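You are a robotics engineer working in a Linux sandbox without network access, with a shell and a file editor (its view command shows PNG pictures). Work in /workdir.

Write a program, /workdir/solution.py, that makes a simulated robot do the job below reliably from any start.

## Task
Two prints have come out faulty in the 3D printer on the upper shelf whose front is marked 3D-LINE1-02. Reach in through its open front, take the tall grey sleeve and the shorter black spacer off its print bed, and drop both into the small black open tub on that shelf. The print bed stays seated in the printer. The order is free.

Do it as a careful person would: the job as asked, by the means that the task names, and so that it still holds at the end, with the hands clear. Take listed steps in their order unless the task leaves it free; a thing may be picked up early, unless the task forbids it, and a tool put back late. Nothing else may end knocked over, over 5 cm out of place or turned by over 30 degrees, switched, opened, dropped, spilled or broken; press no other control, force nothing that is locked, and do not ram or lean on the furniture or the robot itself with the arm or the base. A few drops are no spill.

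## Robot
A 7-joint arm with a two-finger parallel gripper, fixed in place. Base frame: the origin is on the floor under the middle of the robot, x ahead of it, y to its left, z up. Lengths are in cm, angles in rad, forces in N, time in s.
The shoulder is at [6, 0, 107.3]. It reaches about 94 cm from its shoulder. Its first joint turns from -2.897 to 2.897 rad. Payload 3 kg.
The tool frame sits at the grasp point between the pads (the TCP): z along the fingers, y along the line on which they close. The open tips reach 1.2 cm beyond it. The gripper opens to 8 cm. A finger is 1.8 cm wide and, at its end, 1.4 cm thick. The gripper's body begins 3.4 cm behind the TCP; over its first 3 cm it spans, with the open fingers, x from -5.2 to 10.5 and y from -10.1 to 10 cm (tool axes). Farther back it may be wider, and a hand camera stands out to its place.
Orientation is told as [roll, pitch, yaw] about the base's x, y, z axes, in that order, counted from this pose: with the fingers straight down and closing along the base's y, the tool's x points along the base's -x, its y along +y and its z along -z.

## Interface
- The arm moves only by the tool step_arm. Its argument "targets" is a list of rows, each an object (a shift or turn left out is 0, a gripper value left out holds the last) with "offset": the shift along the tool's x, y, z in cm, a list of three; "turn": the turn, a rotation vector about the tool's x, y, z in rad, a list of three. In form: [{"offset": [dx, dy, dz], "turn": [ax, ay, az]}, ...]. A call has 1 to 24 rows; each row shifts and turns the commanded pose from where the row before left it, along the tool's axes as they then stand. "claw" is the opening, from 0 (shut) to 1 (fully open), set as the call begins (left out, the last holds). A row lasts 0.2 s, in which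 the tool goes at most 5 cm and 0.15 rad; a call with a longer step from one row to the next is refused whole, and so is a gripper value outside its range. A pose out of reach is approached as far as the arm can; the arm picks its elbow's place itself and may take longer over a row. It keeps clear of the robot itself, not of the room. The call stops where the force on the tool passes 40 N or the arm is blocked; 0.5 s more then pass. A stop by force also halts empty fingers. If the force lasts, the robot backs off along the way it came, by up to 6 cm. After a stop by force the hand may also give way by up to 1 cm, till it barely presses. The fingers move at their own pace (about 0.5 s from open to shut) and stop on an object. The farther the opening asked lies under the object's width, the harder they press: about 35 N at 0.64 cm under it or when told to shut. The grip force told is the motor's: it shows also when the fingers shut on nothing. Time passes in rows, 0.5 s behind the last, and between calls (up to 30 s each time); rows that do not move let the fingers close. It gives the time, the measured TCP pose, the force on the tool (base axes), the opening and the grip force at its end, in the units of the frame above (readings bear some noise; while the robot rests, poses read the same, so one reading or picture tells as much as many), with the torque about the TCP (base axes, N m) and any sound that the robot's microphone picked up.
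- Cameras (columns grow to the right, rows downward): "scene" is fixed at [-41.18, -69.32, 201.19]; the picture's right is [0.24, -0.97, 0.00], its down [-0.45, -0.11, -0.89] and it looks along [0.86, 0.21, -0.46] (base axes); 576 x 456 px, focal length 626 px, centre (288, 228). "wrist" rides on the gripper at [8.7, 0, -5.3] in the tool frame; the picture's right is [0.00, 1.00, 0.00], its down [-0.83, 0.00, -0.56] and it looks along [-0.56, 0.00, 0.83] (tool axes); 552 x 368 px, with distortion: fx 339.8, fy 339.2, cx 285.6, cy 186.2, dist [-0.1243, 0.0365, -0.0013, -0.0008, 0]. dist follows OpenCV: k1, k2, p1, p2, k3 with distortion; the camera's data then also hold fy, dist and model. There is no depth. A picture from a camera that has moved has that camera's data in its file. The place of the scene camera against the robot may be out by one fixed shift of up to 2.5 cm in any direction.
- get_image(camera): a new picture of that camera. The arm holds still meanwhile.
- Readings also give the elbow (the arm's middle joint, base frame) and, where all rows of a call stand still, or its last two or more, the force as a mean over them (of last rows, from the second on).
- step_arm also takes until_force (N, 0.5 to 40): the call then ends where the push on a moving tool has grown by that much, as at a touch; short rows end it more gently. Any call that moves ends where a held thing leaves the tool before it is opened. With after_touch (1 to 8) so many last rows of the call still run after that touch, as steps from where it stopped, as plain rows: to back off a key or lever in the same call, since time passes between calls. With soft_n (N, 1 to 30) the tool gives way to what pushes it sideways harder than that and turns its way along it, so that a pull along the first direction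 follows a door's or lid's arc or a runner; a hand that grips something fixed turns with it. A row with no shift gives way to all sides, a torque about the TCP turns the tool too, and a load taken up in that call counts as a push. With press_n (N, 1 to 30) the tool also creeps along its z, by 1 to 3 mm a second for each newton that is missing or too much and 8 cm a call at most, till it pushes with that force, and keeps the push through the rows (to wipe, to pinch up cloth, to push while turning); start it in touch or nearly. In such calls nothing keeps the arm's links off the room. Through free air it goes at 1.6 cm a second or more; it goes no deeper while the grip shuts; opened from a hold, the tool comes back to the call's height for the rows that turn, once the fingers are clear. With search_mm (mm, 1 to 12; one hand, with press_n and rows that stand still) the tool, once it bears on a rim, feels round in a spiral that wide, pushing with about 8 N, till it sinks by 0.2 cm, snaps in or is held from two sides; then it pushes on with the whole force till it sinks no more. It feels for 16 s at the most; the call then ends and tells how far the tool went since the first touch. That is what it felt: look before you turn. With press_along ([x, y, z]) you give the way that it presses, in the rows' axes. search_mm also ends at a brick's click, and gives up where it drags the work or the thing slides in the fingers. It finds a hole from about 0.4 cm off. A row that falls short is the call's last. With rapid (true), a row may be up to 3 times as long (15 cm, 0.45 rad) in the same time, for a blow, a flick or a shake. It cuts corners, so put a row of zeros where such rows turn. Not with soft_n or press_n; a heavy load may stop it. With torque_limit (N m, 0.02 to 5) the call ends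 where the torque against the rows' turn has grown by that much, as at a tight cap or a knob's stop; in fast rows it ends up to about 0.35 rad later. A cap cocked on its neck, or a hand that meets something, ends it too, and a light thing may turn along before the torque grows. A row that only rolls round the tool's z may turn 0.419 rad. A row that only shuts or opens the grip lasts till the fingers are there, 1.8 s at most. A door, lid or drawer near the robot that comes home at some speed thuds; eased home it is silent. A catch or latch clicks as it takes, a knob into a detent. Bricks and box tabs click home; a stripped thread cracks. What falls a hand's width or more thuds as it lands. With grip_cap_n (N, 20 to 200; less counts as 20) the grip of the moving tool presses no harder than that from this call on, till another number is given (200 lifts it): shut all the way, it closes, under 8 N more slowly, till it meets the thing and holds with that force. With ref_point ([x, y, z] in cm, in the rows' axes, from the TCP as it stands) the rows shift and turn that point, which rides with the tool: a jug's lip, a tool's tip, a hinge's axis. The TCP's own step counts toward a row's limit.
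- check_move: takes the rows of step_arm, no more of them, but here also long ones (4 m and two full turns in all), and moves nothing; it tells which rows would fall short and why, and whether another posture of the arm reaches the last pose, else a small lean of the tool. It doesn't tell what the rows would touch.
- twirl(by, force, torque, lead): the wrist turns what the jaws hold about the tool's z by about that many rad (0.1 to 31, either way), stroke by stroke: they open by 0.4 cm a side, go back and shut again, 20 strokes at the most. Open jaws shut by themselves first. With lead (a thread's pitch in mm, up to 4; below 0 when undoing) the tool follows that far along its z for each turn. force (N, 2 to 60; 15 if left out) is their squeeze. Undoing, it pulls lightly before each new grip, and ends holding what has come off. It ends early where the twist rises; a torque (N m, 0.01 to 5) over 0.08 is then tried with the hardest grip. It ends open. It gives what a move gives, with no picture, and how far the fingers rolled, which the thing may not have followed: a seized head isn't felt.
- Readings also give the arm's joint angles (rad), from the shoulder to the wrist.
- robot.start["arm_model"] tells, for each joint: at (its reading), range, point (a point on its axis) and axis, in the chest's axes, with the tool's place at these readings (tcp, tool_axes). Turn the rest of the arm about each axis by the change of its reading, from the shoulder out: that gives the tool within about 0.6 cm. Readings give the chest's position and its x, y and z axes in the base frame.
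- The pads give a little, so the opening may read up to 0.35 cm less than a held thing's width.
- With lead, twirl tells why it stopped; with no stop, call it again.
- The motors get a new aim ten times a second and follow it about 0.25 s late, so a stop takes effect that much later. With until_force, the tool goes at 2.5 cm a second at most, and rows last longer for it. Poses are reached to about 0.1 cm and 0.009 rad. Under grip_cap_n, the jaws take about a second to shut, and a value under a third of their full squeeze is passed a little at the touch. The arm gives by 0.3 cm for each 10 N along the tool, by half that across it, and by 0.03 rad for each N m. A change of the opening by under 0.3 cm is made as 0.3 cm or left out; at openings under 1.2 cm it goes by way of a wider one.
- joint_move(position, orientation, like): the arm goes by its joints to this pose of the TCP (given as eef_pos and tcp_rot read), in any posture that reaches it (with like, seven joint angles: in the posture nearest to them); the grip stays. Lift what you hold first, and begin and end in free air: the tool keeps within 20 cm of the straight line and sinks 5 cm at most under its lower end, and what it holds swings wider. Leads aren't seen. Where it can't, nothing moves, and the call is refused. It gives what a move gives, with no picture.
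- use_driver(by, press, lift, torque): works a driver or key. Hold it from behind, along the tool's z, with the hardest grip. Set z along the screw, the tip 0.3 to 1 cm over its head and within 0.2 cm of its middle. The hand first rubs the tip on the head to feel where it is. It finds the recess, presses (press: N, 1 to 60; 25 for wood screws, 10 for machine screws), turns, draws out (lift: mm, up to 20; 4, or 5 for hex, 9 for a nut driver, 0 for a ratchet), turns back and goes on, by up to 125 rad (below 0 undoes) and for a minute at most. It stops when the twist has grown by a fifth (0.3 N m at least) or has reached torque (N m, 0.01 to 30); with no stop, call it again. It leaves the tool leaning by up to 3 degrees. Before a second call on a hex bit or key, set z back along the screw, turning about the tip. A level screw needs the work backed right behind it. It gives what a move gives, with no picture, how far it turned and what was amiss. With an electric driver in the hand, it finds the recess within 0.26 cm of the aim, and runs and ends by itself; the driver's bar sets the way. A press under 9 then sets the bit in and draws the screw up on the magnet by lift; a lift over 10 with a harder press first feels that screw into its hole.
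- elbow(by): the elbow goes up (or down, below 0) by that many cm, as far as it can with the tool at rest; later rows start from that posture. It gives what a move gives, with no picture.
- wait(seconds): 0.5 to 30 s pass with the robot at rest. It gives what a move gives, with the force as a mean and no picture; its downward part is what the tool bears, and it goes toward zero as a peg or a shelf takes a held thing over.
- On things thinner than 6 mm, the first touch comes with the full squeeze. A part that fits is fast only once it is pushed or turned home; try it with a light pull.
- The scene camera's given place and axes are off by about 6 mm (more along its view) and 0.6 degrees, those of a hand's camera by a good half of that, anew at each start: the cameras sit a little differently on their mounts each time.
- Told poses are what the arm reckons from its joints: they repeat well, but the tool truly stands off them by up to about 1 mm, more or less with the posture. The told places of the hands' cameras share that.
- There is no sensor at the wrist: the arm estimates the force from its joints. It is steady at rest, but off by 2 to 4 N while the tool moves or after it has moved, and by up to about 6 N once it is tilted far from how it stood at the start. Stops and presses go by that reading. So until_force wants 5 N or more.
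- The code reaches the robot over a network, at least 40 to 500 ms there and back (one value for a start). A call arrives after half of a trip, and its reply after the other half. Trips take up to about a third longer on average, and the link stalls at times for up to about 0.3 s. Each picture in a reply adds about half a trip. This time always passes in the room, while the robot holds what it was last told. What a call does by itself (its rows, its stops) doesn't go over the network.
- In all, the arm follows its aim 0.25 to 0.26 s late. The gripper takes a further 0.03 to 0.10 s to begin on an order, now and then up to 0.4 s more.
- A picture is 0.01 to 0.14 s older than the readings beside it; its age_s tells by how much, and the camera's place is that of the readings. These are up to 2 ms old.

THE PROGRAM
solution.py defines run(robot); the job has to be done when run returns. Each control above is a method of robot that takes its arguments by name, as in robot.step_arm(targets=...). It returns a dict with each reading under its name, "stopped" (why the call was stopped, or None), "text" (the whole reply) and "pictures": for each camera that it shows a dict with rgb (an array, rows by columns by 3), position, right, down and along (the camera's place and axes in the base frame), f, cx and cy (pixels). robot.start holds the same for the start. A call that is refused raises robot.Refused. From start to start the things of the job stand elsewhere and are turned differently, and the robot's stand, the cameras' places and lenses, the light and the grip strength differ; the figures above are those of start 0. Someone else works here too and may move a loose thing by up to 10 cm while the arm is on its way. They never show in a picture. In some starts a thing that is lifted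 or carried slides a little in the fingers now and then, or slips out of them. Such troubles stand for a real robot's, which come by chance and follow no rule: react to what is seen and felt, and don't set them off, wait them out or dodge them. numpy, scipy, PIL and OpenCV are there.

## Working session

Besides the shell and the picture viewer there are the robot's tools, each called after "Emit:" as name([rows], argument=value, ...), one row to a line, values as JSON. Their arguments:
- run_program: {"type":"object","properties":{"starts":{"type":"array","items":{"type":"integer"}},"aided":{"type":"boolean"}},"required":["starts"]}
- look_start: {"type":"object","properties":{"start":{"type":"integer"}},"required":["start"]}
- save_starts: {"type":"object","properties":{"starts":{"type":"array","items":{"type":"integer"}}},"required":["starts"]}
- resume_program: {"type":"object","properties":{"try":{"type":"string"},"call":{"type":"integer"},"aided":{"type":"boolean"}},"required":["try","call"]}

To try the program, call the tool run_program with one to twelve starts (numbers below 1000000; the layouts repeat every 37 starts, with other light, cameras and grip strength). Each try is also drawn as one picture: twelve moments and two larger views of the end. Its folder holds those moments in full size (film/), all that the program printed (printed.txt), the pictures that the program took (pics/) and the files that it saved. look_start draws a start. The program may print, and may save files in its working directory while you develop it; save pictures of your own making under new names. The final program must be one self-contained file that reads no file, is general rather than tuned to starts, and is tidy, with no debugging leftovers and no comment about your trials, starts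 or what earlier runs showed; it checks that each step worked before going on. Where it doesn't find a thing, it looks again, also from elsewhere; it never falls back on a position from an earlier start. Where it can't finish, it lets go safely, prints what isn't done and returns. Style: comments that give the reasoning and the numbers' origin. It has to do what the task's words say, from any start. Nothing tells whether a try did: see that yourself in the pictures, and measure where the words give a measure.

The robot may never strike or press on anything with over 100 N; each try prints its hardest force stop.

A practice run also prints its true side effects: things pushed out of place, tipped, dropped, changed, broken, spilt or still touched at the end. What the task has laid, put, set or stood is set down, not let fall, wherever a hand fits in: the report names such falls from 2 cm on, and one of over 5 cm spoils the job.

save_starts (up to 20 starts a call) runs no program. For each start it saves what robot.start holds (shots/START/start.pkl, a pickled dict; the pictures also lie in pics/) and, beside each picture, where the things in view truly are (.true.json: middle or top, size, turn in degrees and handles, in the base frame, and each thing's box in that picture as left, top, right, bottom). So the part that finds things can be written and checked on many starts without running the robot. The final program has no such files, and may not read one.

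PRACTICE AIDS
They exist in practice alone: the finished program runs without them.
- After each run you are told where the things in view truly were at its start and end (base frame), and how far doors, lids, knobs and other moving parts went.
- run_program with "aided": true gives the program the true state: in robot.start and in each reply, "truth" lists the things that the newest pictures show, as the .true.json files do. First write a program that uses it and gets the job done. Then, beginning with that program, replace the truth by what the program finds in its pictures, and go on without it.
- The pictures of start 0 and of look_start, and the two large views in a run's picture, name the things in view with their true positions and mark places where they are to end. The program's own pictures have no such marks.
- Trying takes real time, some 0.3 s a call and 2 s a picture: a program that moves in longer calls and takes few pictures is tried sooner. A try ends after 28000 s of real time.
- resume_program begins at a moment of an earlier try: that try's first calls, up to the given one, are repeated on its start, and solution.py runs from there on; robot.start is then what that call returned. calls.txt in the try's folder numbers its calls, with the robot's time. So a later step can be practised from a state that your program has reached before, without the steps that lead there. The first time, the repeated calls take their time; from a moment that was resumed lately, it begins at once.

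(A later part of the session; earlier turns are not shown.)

View /workdir/view/sheet0.png

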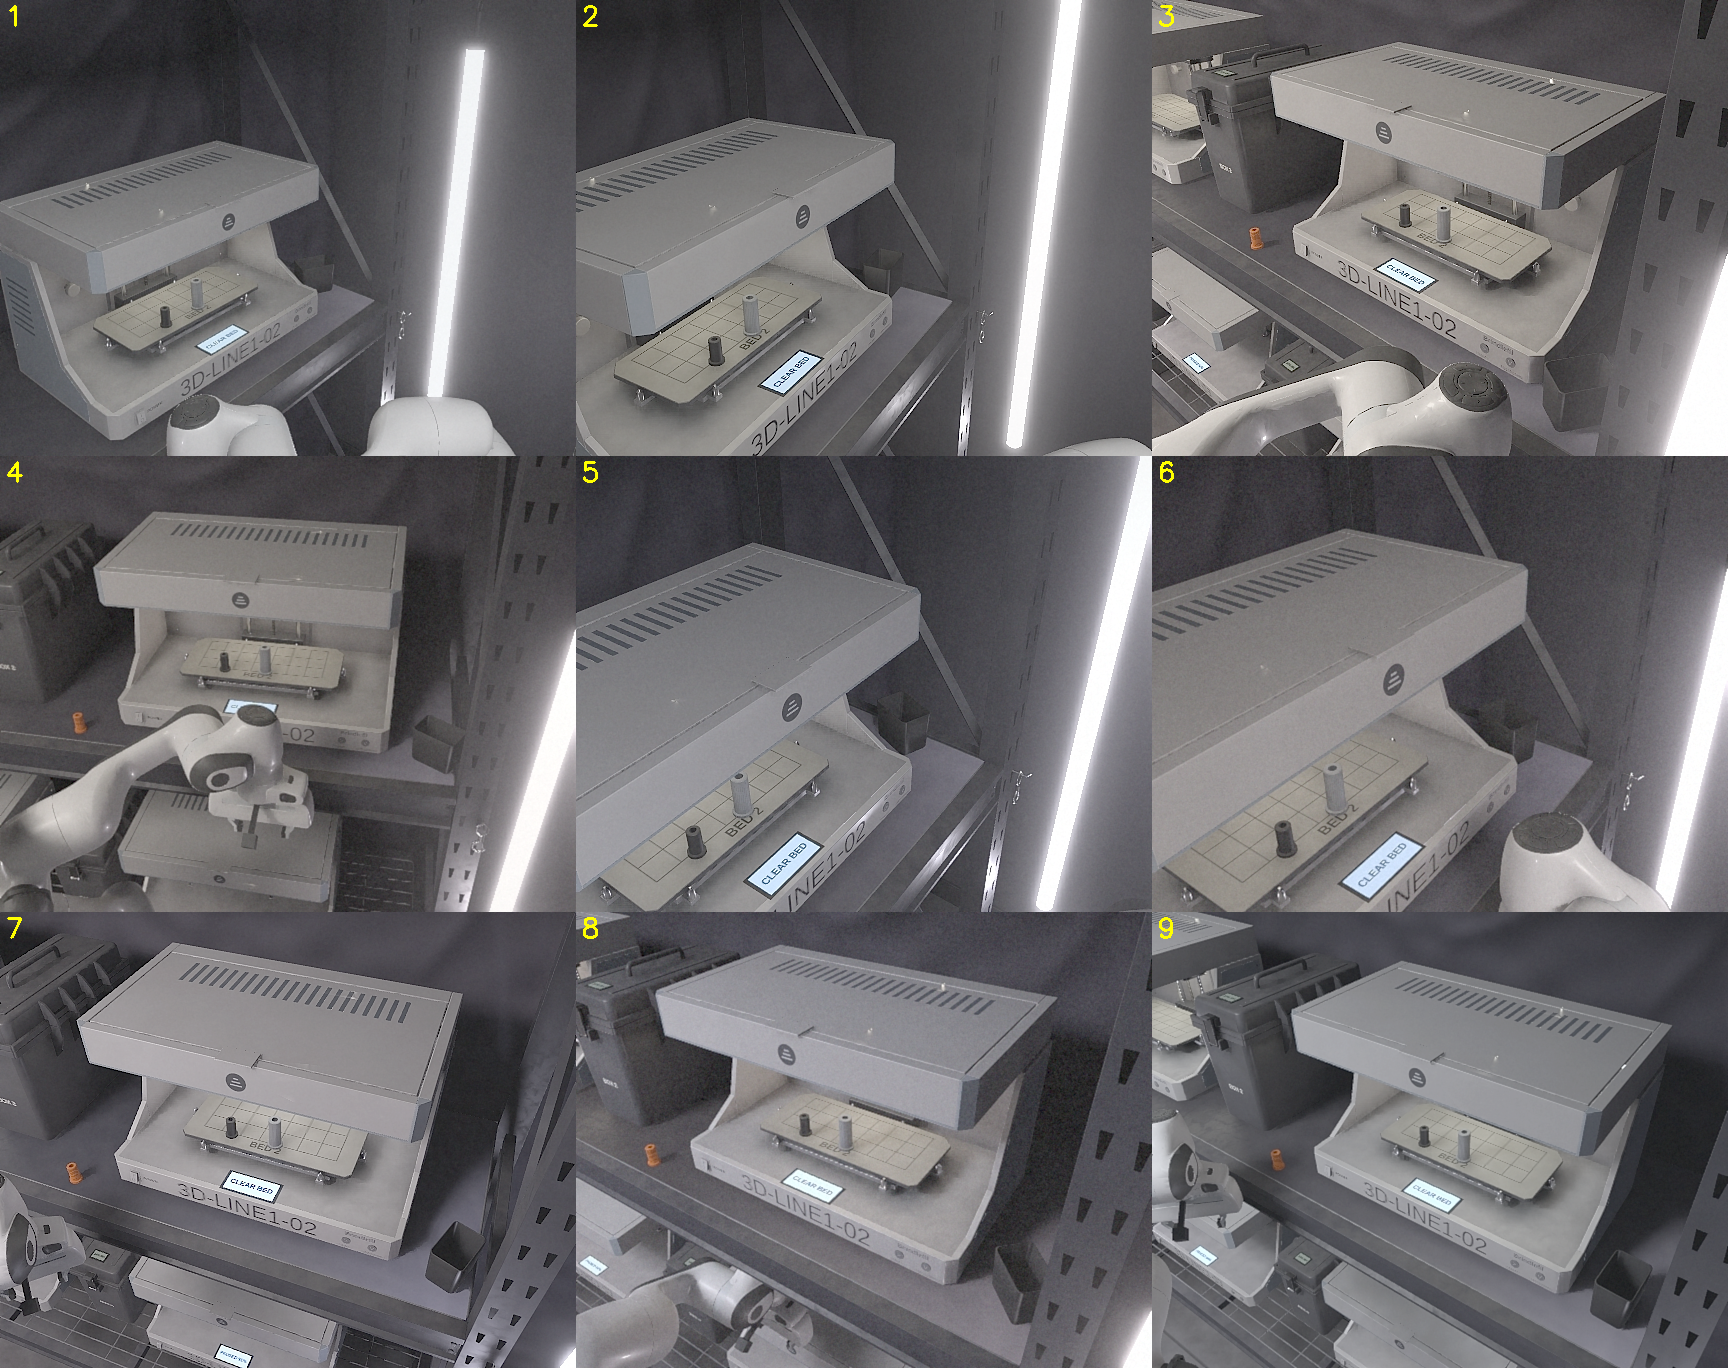

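View /workdir/view/sheet1.png

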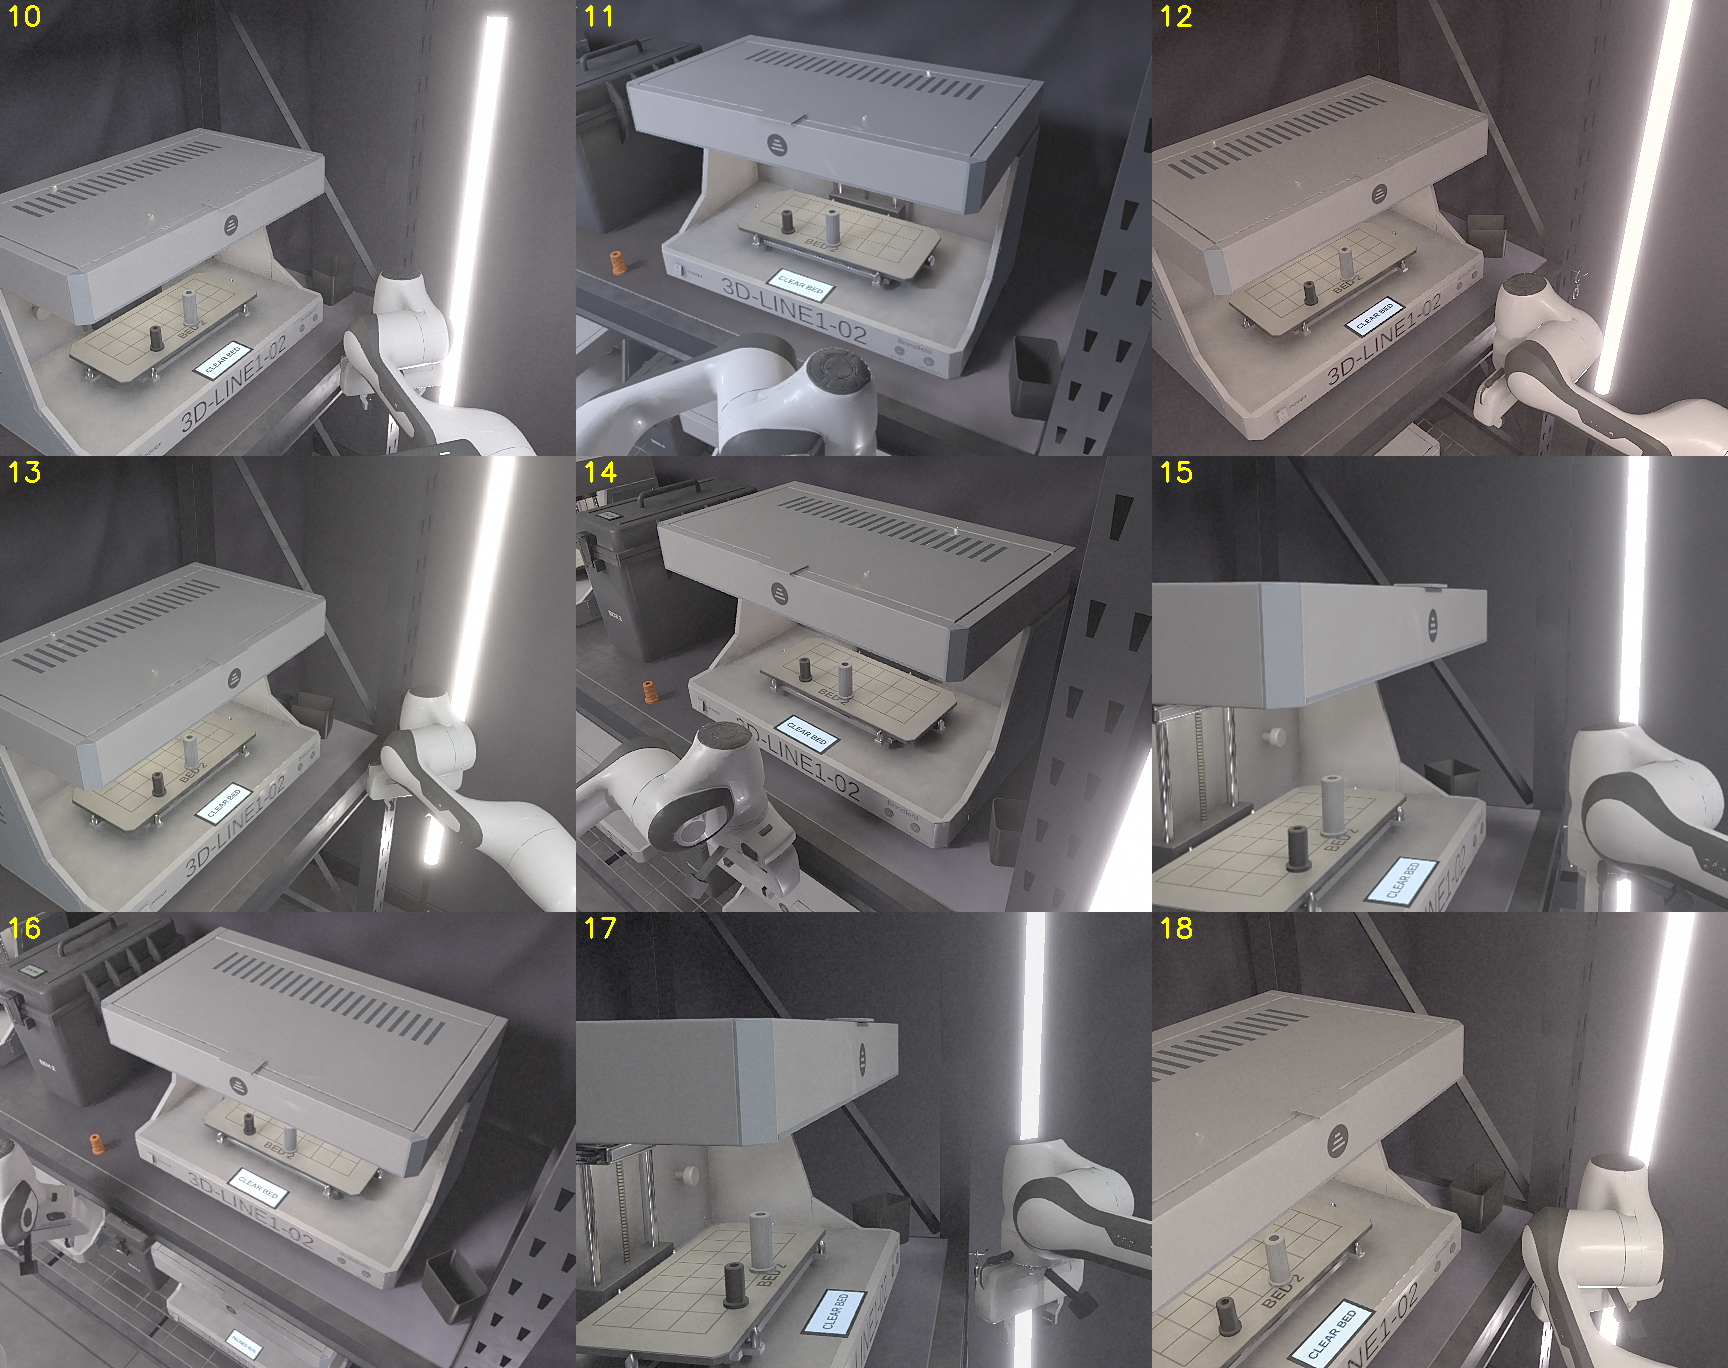

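View /workdir/view/sheet2.png

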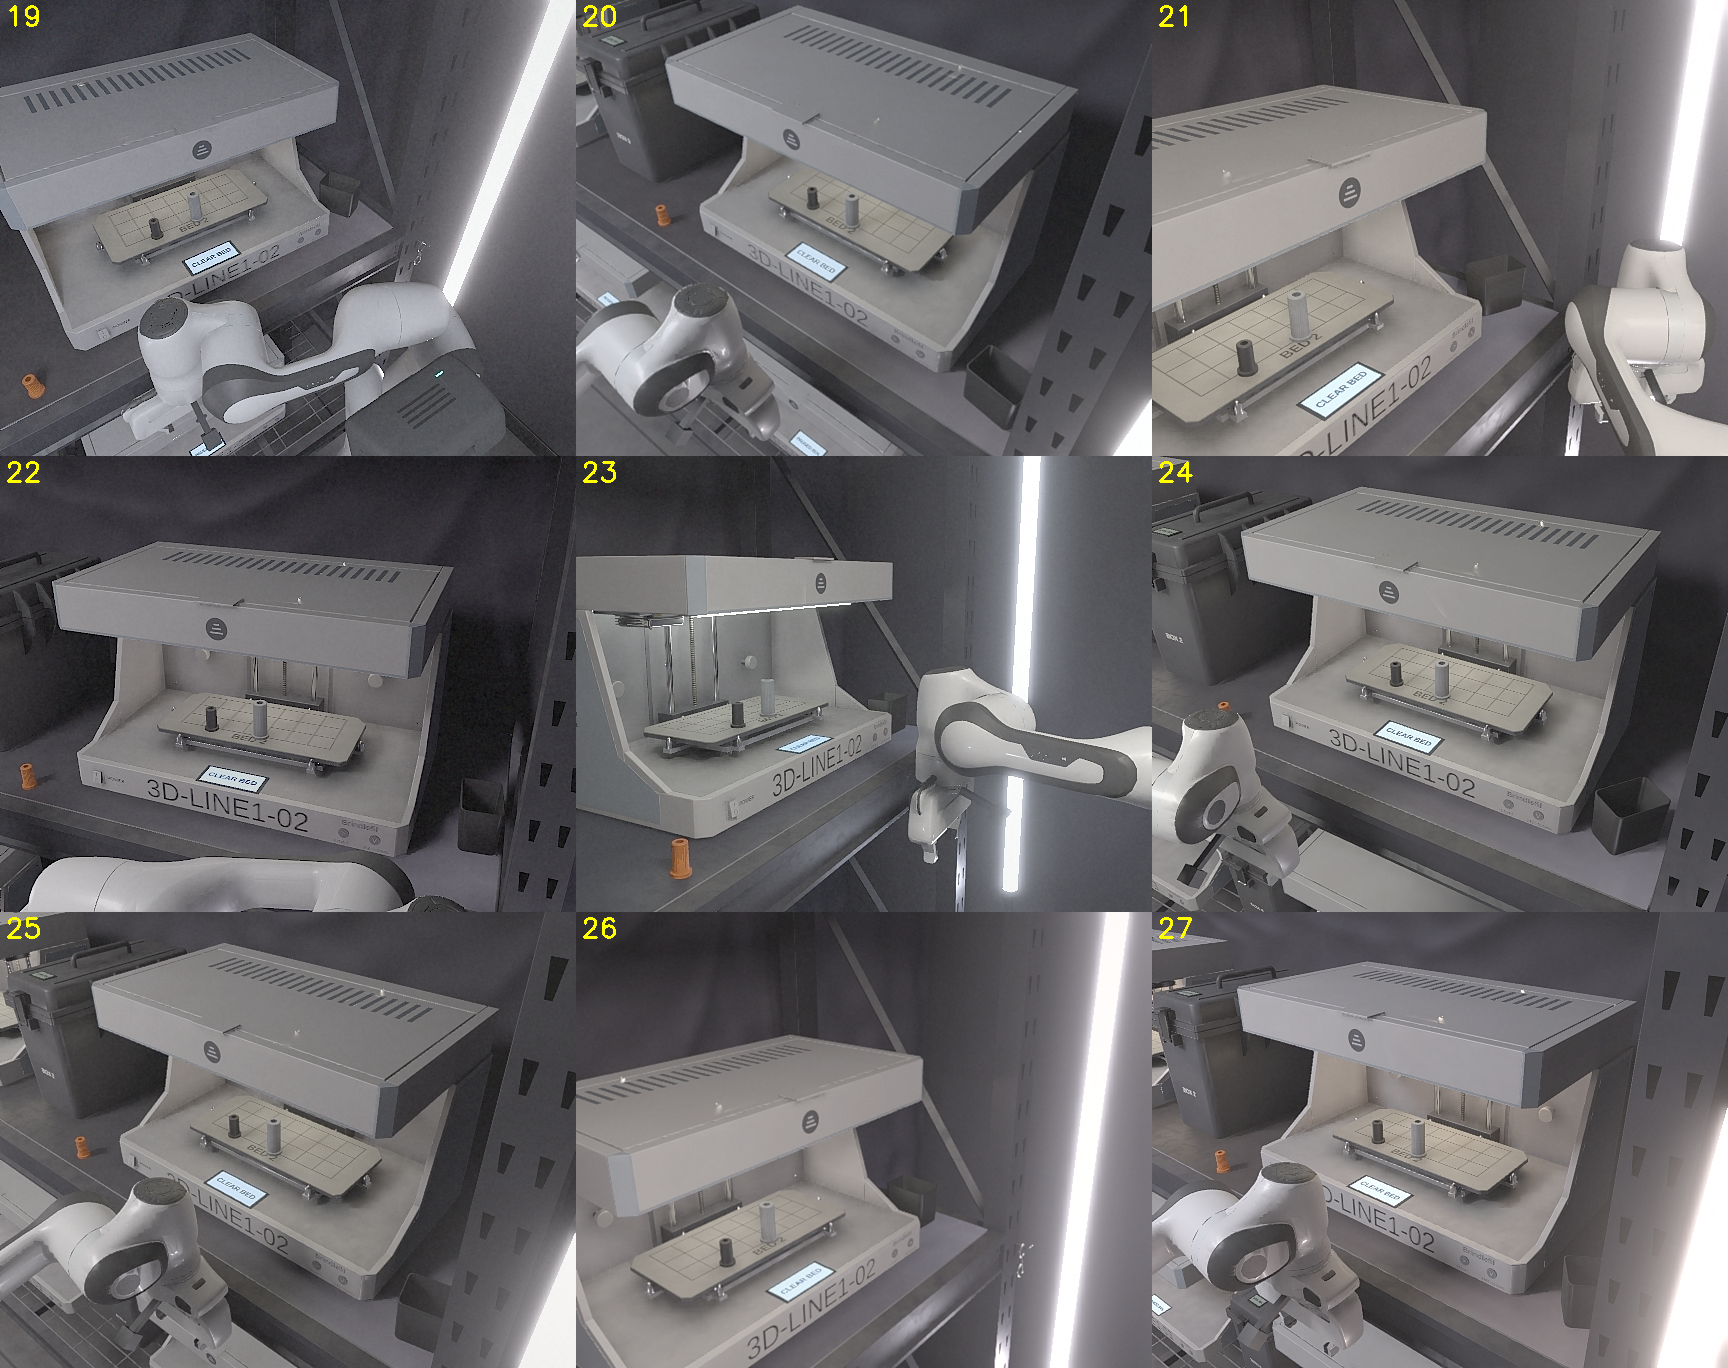

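View /workdir/view/sheet3.png

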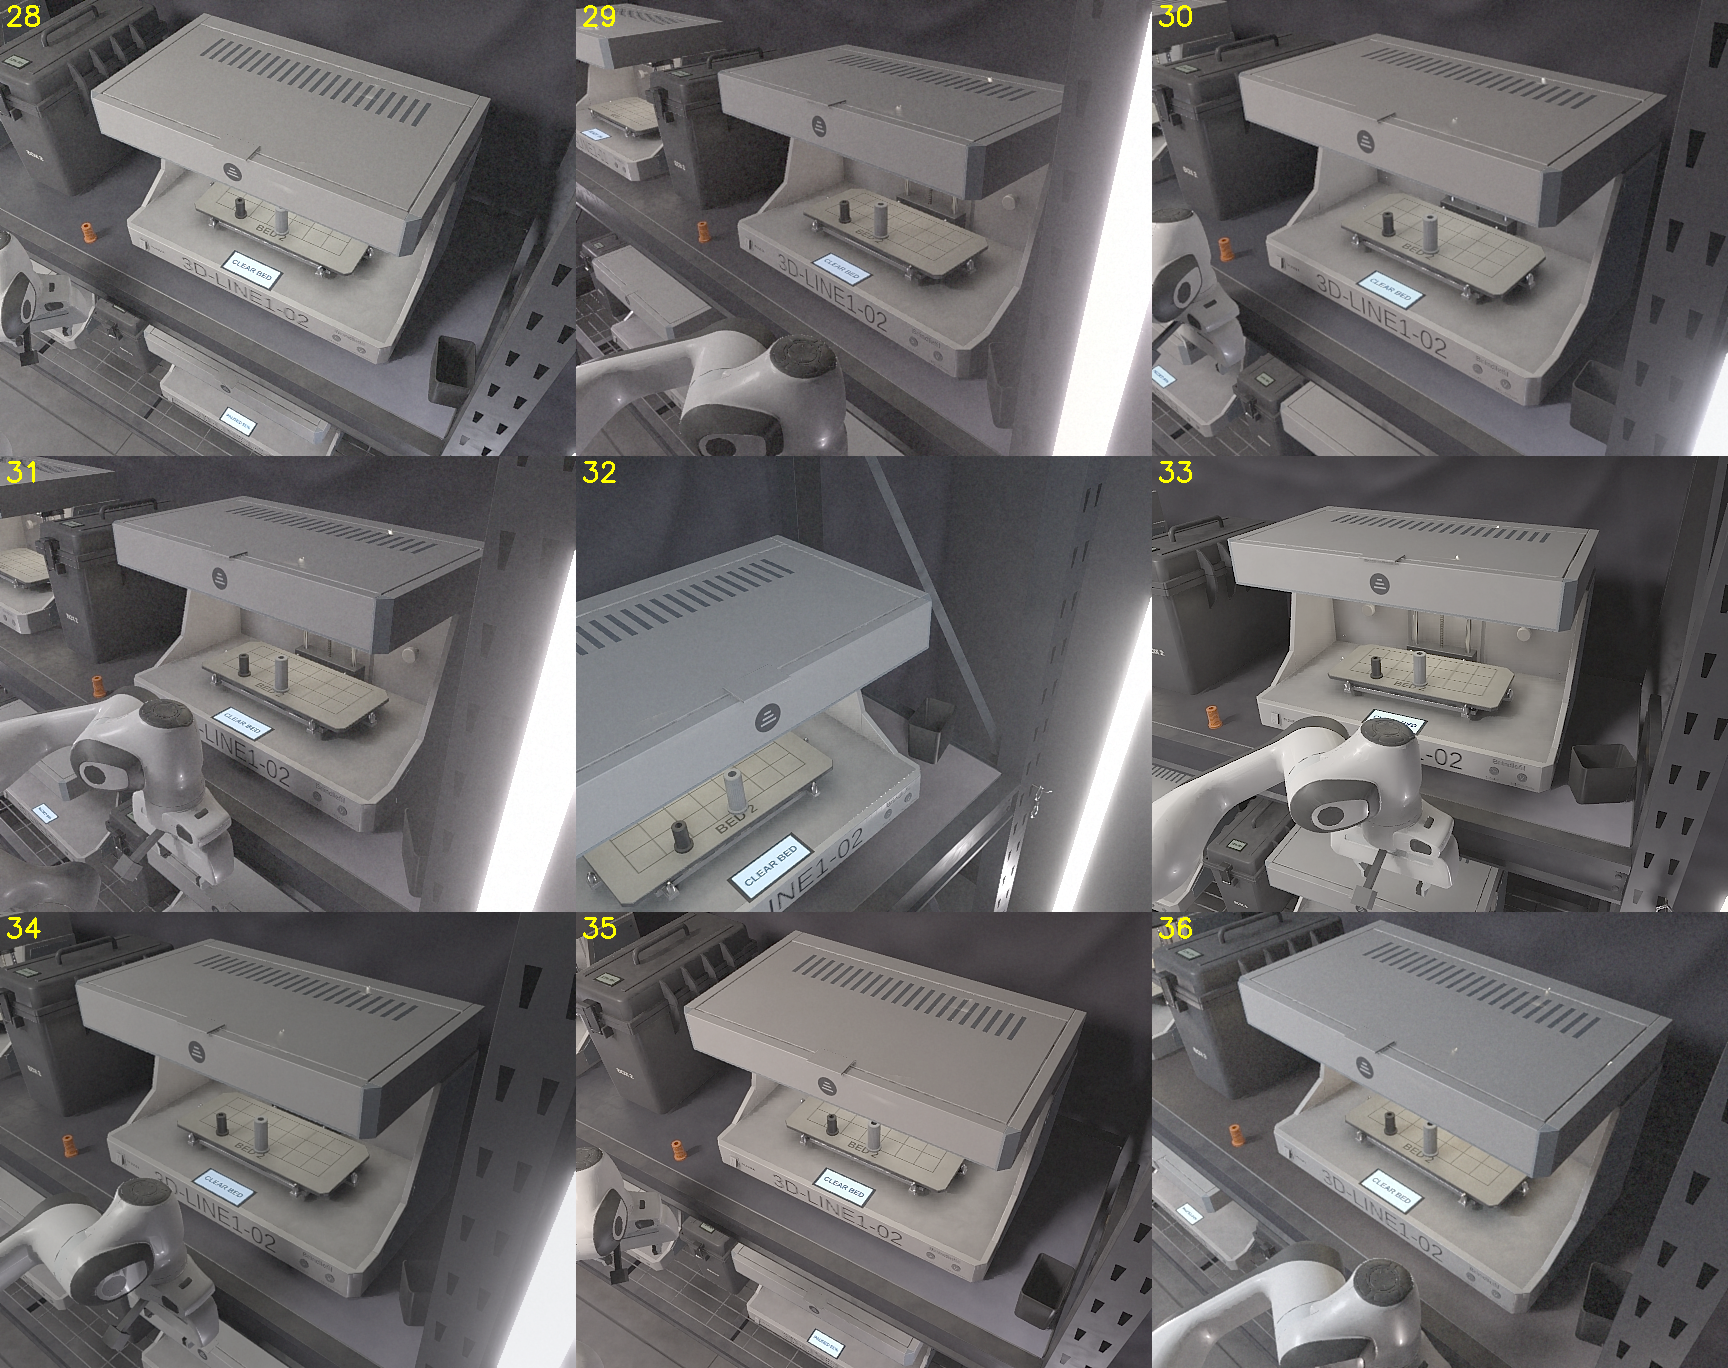

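```bash
cd /workdir; cat > dev.py <<'E'
import pickle, json, numpy as np, cv2
def rz(a):
    c,s=np.cos(a),np.sin(a); return np.array([[c,-s,0],[s,c,0],[0,0,1.]])
def frame_from_truth(things):
    sl=[x for x in things if x['name']=='printed sleeve'][0]
    a=np.radians(sl['yaw']+90)
    R=rz(a); o=np.array([*sl['centre'][:2],0])-R@np.array([-4.5,-1.4,0])
    return o,a
def load(s):
    d=pickle.load(open(f'shots/{s}/start.pkl','rb'))
    t=json.load(open(f'shots/{s}/pics/000_scene.true.json'))['things']
    return d,t
E
python3 - <<'E'
from dev import *
for s in range(37):
    d,t=load(s); o,a=frame_from_truth(t); R=rz(a)
    L=lambda p:np.round(R.T@(np.array(p)-o),1)
    tub=[x for x in t if x['name']=='purge tub'][0]
    print(s,'yaw',round(np.degrees(a)),'shoulder',L([6,0,107.3])[:2],'tcp',L(d['eef_pos']),'tub',L(tub['centre'])[:2],round((tub['yaw']-np.degrees(a)+90)%180-90),'cam',L(d['pictures']['scene']['position']),np.round(d['joint angles'],1))
names={}
for s in range(37):
    d,t=load(s); o,a=frame_from_truth(t); R=rz(a)
    for x in t:
        if x['name']=='purge tub':continue
        p=tuple(np.round(R.T@(np.array(x['centre'])-o),0))
        names.setdefault((x['name'],p),(np.round(R.T@(np.array(x['centre'])-o),2),x.get('size')))
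for k,v in sorted(names.items()):print(k[0],v)
E
```

```text
0 yaw -45 shoulder [-72.2   7.8] tcp [-36.3  44.4 130.6] tub [ -7.7 -39.5] 89 cam [-56.6 -74.6 201.2] [ 0.  -0.1 -0.   1.6  0.   1.7  0. ]
1 yaw -45 shoulder [-62.3  -2.2] tcp [-39.   29.4 130.6] tub [ -7.8 -37.3] -27 cam [-93.4  74.9 216.9] [ 0.1 -0.5  0.1  1.9  0.   1.7  0.1]
2 yaw -45 shoulder [-67.2  -7.1] tcp [-39.8  36.3 130.6] tub [ -8.5 -38.7] 5 cam [-61.5  64.3 205.4] [ 0.2 -0.1  0.   1.6  0.   1.7  0.2]
3 yaw 45 shoulder [-77.3  -0.6] tcp [-37.5 -33.1 130.6] tub [-16.4 -35.8] 54 cam [-72.5 -57.5 200.7] [ 0.1 -0.1  0.   1.6  0.   1.7  0.1]
4 yaw 0 shoulder [-45.5  18.6] tcp [-32.9  -6.4 130.6] tub [-16.  -38.9] -30 cam [-113.2  -27.1  224. ] [-0.9 -0.8 -0.1  2.2 -0.1  1.8 -1. ]
5 yaw 0 shoulder [-55.5 -11.4] tcp [-34.6  21.7 130.6] tub [ -7.5 -38.9] 68 cam [-57.1  43.2 211.7] [ 0.9 -0.5  0.1  1.9  0.   1.7  1. ]
6 yaw 0 shoulder [-60.5   3.6] tcp [-33.2  -2.6 130.6] tub [ -9.5 -36.5] 72 cam [-52.4  39.7 201.8] [-0.1 -0.8 -0.1  2.2 -0.1  1.8 -0.2]
7 yaw -45 shoulder [-62.2  17.8] tcp [-39.2  33.8 130.6] tub [-14.3 -38.4] 69 cam [-76.4 -29.3 225. ] [-0.1 -0.8 -0.1  2.2 -0.   1.8 -0.1]
8 yaw 0 shoulder [-45.5   8.6] tcp [-17.6  11.   99. ] tub [-12.7 -38.5] -46 cam [-70.8 -47.2 206.7] [ 0.  -0.8  0.1  3.   0.1  1.   0. ]
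9 yaw -45 shoulder [-72.2   7.8] tcp [-36.7  44.8 130.6] tub [-12.7 -36.6] 87 cam [-76.5 -45.3 214.8] [ 0.  -0.1 -0.   1.6  0.   1.7  0. ]
10 yaw 45 shoulder [-57.3  -5.6] tcp [-35.3 -22.9 130.6] tub [-12.7 -38. ] -6 cam [-75.7  67.7 212.4] [ 0.1 -0.8  0.   2.2  0.   1.8  0.1]
11 yaw 45 shoulder [-62.2   9.3] tcp [-37.8 -21.3 130.7] tub [-13.6 -39.4] -72 cam [-75.8 -41.9 205.8] [-0.  -0.5 -0.1  1.9 -0.   1.7 -0.1]
12 yaw 0 shoulder [-65.5 -11.4] tcp [-37.5 -10.7 130.6] tub [-10.6 -35.9] -50 cam [-81.6  56.9 220.8] [ 0.  -0.8  0.   2.2  0.   1.8  0. ]
13 yaw 45 shoulder [-77.2  -5.6] tcp [-35.2 -35.1 130.6] tub [ -9.4 -35.6] -76 cam [-69.   64.2 221.3] [ 0.2 -0.1  0.   1.6  0.   1.7  0.2]
14 yaw 0 shoulder [-70.5   3.6] tcp [-32.1  -4.1 130.6] tub [ -9.1 -37.8] 31 cam [-66.  -53.4 206.3] [-0.1 -0.5 -0.1  1.9 -0.   1.7 -0.2]
15 yaw 0 shoulder [-55.5  -1.4] tcp [-33.4 -18.6 130.6] tub [ -8.8 -37.6] 47 cam [-35.5  59.2 174.8] [-0.5 -0.8 -0.1  2.2 -0.1  1.8 -0.6]
16 yaw -45 shoulder [-62.2  17.8] tcp [-39.3  34.  130.6] tub [-11.8 -37.8] -33 cam [-67.4 -40.3 227.1] [-0.1 -0.8 -0.1  2.2 -0.   1.8 -0.1]
17 yaw 45 shoulder [-67.3  -5.6] tcp [-35.8 -29.  130.7] tub [-12.3 -37.9] -31 cam [-30.3  61.  175.1] [ 0.1 -0.5  0.1  1.9  0.   1.7  0.1]
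18 yaw 45 shoulder [-47.2  -5.6] tcp [-37.1 -31.7 130.6] tub [-14.8 -36.9] -4 cam [-49.3  44.5 201.6] [-0.2 -0.8 -0.1  2.2 -0.1  1.8 -0.3]
19 yaw 0 shoulder [-45.5 -21.4] tcp [-33.   15.8 130.6] tub [ -9.7 -36.3] -64 cam [-73.4  20.5 209.3] [ 1.1 -0.5  0.1  1.9  0.   1.7  1.2]
20 yaw 0 shoulder [-65.5   3.6] tcp [-38.2  -2.5 130.6] tub [-15.4 -37.5] -10 cam [-63.8 -47.9 215.2] [ 0.  -0.8 -0.1  2.2 -0.1  1.8 -0.1]
21 yaw 45 shoulder [-52.2 -10.7] tcp [-39.2 -35.4 130.6] tub [-12.6 -38. ] -26 cam [-59.2  43.1 195. ] [-0.1 -0.8 -0.1  2.2 -0.1  1.8 -0.2]
22 yaw 45 shoulder [-47.3  14.4] tcp [-47.1 -36.9 130.6] tub [ -6.8 -38.7] -85 cam [-91.4 -36.3 202.5] [-0.7 -0.1 -0.1  1.6 -0.   1.7 -0.8]
23 yaw 0 shoulder [-75.5   3.6] tcp [-36.9  -3.3 130.6] tub [-11.8 -35.4] -2 cam [-69.   87.  174.1] [-0.1 -0.5 -0.1  1.9 -0.   1.7 -0.1]
24 yaw 0 shoulder [-65.5   8.6] tcp [-38.2  14.7 130.6] tub [-11.5 -36.3] 52 cam [-79.2 -46.2 206.6] [ 0.2 -0.8  0.   2.2  0.   1.8  0.2]
25 yaw 0 shoulder [-70.5   3.6] tcp [-32.1  -4.4 130.6] tub [-15.3 -38.4] 11 cam [-69.4 -54.3 207.3] [-0.1 -0.5 -0.1  1.9 -0.   1.7 -0.2]
26 yaw -45 shoulder [-67.2  -7.1] tcp [-40.3  36.6 130.6] tub [ -8.3 -36.8] 88 cam [-75.8  57.7 200.4] [ 0.2 -0.1  0.1  1.6  0.   1.7  0.2]
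27 yaw 0 shoulder [-60.5   3.6] tcp [-33.3  -3.1 130.7] tub [-12.7 -38.8] 32 cam [-75.  -56.6 196.4] [-0.1 -0.8 -0.1  2.2 -0.1  1.8 -0.2]
28 yaw -45 shoulder [-62.2  17.8] tcp [-39.1  33.7 130.6] tub [-13.5 -39.5] -74 cam [-68.1 -37.8 228. ] [-0.1 -0.8 -0.1  2.2 -0.   1.8 -0.1]
29 yaw 45 shoulder [-72.2  -0.7] tcp [-42.2 -25.9 130.6] tub [-15.2 -36.5] -48 cam [-68.6 -64.2 199.6] [ 0.  -0.5  0.1  1.9  0.   1.7  0.1]
30 yaw 0 shoulder [-55.5   8.6] tcp [-33.3  25.8 130.6] tub [-12.5 -38.1] 3 cam [-72.9 -56.4 205.5] [ 0.4 -0.8  0.1  2.2  0.1  1.8  0.5]
31 yaw 0 shoulder [-45.5  18.6] tcp [-32.9  -6.4 130.6] tub [-16.4 -38.8] -50 cam [-70.8 -58.5 198.5] [-0.9 -0.8 -0.1  2.2 -0.1  1.8 -1. ]
32 yaw -45 shoulder [-67.2 -17.2] tcp [-36.2   6.8 130.6] tub [ -9.7 -39.1] 16 cam [-58.9  28.3 210.5] [-0.  -0.5 -0.1  1.9 -0.   1.7 -0.1]
33 yaw 0 shoulder [-50.5  13.6] tcp [-34.2  -9.2 130.6] tub [-12.5 -36.6] 25 cam [-84.  -33.4 196.8] [-0.8 -0.8 -0.1  2.2 -0.1  1.8 -0.9]
34 yaw 0 shoulder [-70.5   3.6] tcp [-32.1  -4.3 130.6] tub [-10.7 -38.6] 37 cam [-67.2 -52.8 207.6] [-0.1 -0.5 -0.1  1.9 -0.   1.7 -0.2]
35 yaw -45 shoulder [-62.2  17.8] tcp [-39.2  33.8 130.6] tub [-14.3 -38.9] 88 cam [-68.5 -38.1 226.5] [-0.1 -0.8 -0.1  2.2 -0.   1.8 -0.1]
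36 yaw 0 shoulder [-55.5  -1.4] tcp [-33.6 -18.6 130.6] tub [ -8.9 -38.1] -72 cam [-58.5 -48.8 215.5] [-0.5 -0.8 -0.1  2.2 -0.1  1.8 -0.6]
lower right printer (array([ 2.7, 10.7, 73. ]), [58.4, 33.0, 36.6])
lower right printer bed lift (array([ 6.3, 10.7, 72.5]), None)
lower right printer top lid (array([ 1.5, 10.7, 91. ]), None)
print bed (array([  0. ,   0. , 148.1]), [35.0, 16.0, 0.8])
printed sleeve (array([ -4.5,  -1.4, 151.7]), [3.0, 3.0, 6.4])
printed sleeve (array([ -4.5,  -1.4, 151.7]), [3.0, 3.0, 6.4])
printed spacer (array([-19.5,  36.6, 140.9]), [2.5, 2.5, 4.0])
printed spacer (array([-19.49,  36.5 , 140.9 ]), [2.5, 2.5, 4.0])
printed spacer (array([ -4.99,   7.58, 150.5 ]), [2.5, 2.5, 4.0])
snap hook (array([-27.9, -48.4, 130.9]), [3.1, 1.0, 8.5])
upper right dry box latch (array([-15.18,  55.66, 165.  ]), None)
upper right printer (array([  0. ,   0. , 157.2]), [58.4, 33.0, 36.6])
upper right printer bed lift (array([  3.6,   0. , 146.6]), None)
upper right printer bed-down key (array([-16.52, -24.59, 141.7 ]), None)
upper right printer bed-down key (array([-16.5, -24.6, 141.7]), None)
upper right printer power switch (array([-16.8 ,  23.77, 142.  ]), None)
upper right printer start key (array([-16.52, -19.78, 141.7 ]), None)
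upper right printer start key (array([-16.5, -19.8, 141.7]), None)
```

```bash
cd /workdir; cat > kin.py <<'E'
import numpy as np
from scipy.spatial.transform import Rotation as Rot
DH=[(0,0,0),(0,-90,0),(0,90,31.6),(8.25,90,0),(-8.25,-90,38.4),(0,90,0),(8.8,90,0)]
LO=np.array([-2.86234,-1.72788,-2.86234,0.10472,-2.86234,-0.57596,-3.64774]);HI=np.array([2.86234,1.72788,2.86234,3.03687,2.86234,3.12414,2.07694])
DOWN=np.diag([-1.,1,-1])
def fk_all(q):
    f=[q[0],q[1],q[2],-q[3],q[4],np.pi-q[5],q[6]+np.pi/4]
    T=np.eye(4);T[:3,3]=[6,0,107.3];out=[]
    for (a,al,d),t in zip(DH,f):
        ca,sa=np.cos(np.radians(al)),np.sin(np.radians(al));c,s=np.cos(t),np.sin(t)
        T=T@np.array([[c,-s,0,a],[s*ca,c*ca,-sa,-d*sa],[s*sa,c*sa,ca,d*ca],[0,0,0,1]]);out.append(T)
    E=np.eye(4);E[:3,:3]=Rot.from_euler('z',3*np.pi/4).as_matrix();E[2,3]=20.69
    out.append(T@E);return out
SG=np.array([1,1,1,-1,1,-1,1.])
def ik(p,R,q0,it=100):
    q=np.array(q0,float)
    for _ in range(it):
        F=fk_all(q);T=F[-1]
        e=np.r_[(p-T[:3,3])/30,Rot.from_matrix(R@T[:3,:3].T).as_rotvec()]
        if np.abs(e).max()<1e-4:return q
        J=np.array([np.r_[np.cross(f[:3,2],T[:3,3]-f[:3,3])/30,f[:3,2]]*s for f,s in zip(F,SG)]).T
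        dq=J.T@np.linalg.solve(J@J.T+1e-3*np.eye(6),e)
        q=np.clip(q+dq*min(1,0.4/np.abs(dq).max()),LO+.05,HI-.05)
    return None
def rpy(R): return Rot.from_matrix(R@DOWN.T).as_euler('xyz')
def mat(r): return Rot.from_euler('xyz',r).as_matrix()@DOWN
def hand(yaw,pitch):
    z=np.array([np.cos(yaw)*np.cos(pitch),np.sin(yaw)*np.cos(pitch),-np.sin(pitch)])
    y=np.array([np.sin(yaw),-np.cos(yaw),0]);return np.array([np.cross(y,z),y,z]).T
E
python3 - <<'E'
from dev import *; from kin import *
for s in [0,4,8,19,22]:
    d,t=load(s);F=fk_all(d['joint angles']);print(np.round(F[-1][:3,3]-d['eef_pos'],2),np.round(rpy(F[-1][:3,:3]),3),np.round(F[3][:3,3]-d['elbow'],2))
    print(d['arm_model']['at'], d['joint angles'])
    w=d['pictures']['wrist'];R=mat(d['tcp_rot']);print(R.T@(w['position']-d['eef_pos']),R.T@w['along'],R.T@w['right'],w['f'],w['cx'],w['cy'],w['dist'])
print(hand(0,0))
for name,ss in [('a',[33,23]),('b',[19,7])]:
    ims=[]
    for s in ss:
        d,t=load(s);im=d['pictures']['scene']['rgb'];im=(255*(im/255.)**0.6).astype(np.uint8)[:,:,::-1]
        ims.append(cv2.resize(im,None,fx=1.7,fy=1.7,interpolation=cv2.INTER_CUBIC))
    cv2.imwrite(f'view/{name}.png',np.hstack(ims))
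E
```

```text
[-0.02 -0.08  0.06] [ 0.    -0.002 -0.002] [ 0.02  0.04 -0.03]
[0.011, -0.10036, -0.00122, 1.57848, -0.00052, 1.66278, 0.01012] [0.01, -0.101, -0.002, 1.578, 0.0, 1.663, 0.01]
[ 8.74  0.01 -5.32] [-0.5643 -0.0012  0.8256] [-9.e-04  1.e+00  9.e-04] 339.8 285.6 186.2 [-0.1243  0.0365 -0.0013 -0.0008  0.    ]
[-0.01 -0.01 -0.03] [0.    0.    0.001] [-0.03 -0.09  0.03]
[-0.89448, -0.80006, -0.111, 2.15531, -0.08168, 1.78163, -0.9889] [-0.894, -0.799, -0.112, 2.155, -0.082, 1.782, -0.99]
[ 8.75        0.04465998 -5.34004733] [-5.63100000e-01 -6.73599388e-04  8.26401087e-01] [-1.2000000e-03  1.0000005e+00 -3.3333330e-10] 339.8 285.6 186.2 [-0.1243  0.0365 -0.0013 -0.0008  0.    ]
[-0.05  0.   -0.05] [ 0.001  0.003 -0.003] [-0.01  0.02  0.03]
[0.01204, -0.79971, 0.0857, 2.98748, 0.07645, 0.954, 0.02915] [0.012, -0.799, 0.086, 2.988, 0.077, 0.955, 0.03]
[ 8.5999228  -0.04184991 -5.35004452] [-0.56080228 -0.0014064   0.82799901] [-3.99996533e-04  1.00000190e+00  1.40000243e-03] 339.8 285.6 186.2 [-0.1243  0.0365 -0.0013 -0.0008  0.    ]
[-0.02 -0.03  0.04] [-0.    -0.001  0.   ] [-0.02 -0.06 -0.01]
[1.12085, -0.47246, 0.08866, 1.93958, 0.04084, 1.67342, 1.2041] [1.121, -0.473, 0.089, 1.939, 0.04, 1.674, 1.204]
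[ 8.64  0.05 -5.37] [-5.613e-01 -6.000e-04  8.276e-01] [9.0e-04 1.0e+00 1.3e-03] 339.8 285.6 186.2 [-0.1243  0.0365 -0.0013 -0.0008  0.    ]
[-0.   -0.   -0.04] [ 0.001  0.001 -0.   ] [ 0.04 -0.01 -0.04]
[-0.6538, -0.10088, -0.11921, 1.57882, -0.01222, 1.66295, -0.7737] [-0.654, -0.101, -0.119, 1.58, -0.012, 1.663, -0.773]
[ 8.64 -0.08 -5.35] [-5.639e-01 -8.000e-04  8.258e-01] [5.0e-04 1.0e+00 1.3e-03] 339.8 285.6 186.2 [-0.1243  0.0365 -0.0013 -0.0008  0.    ]
[[ 0.  0.  1.]
 [ 0. -1.  0.]
 [ 1.  0. -0.]]
```

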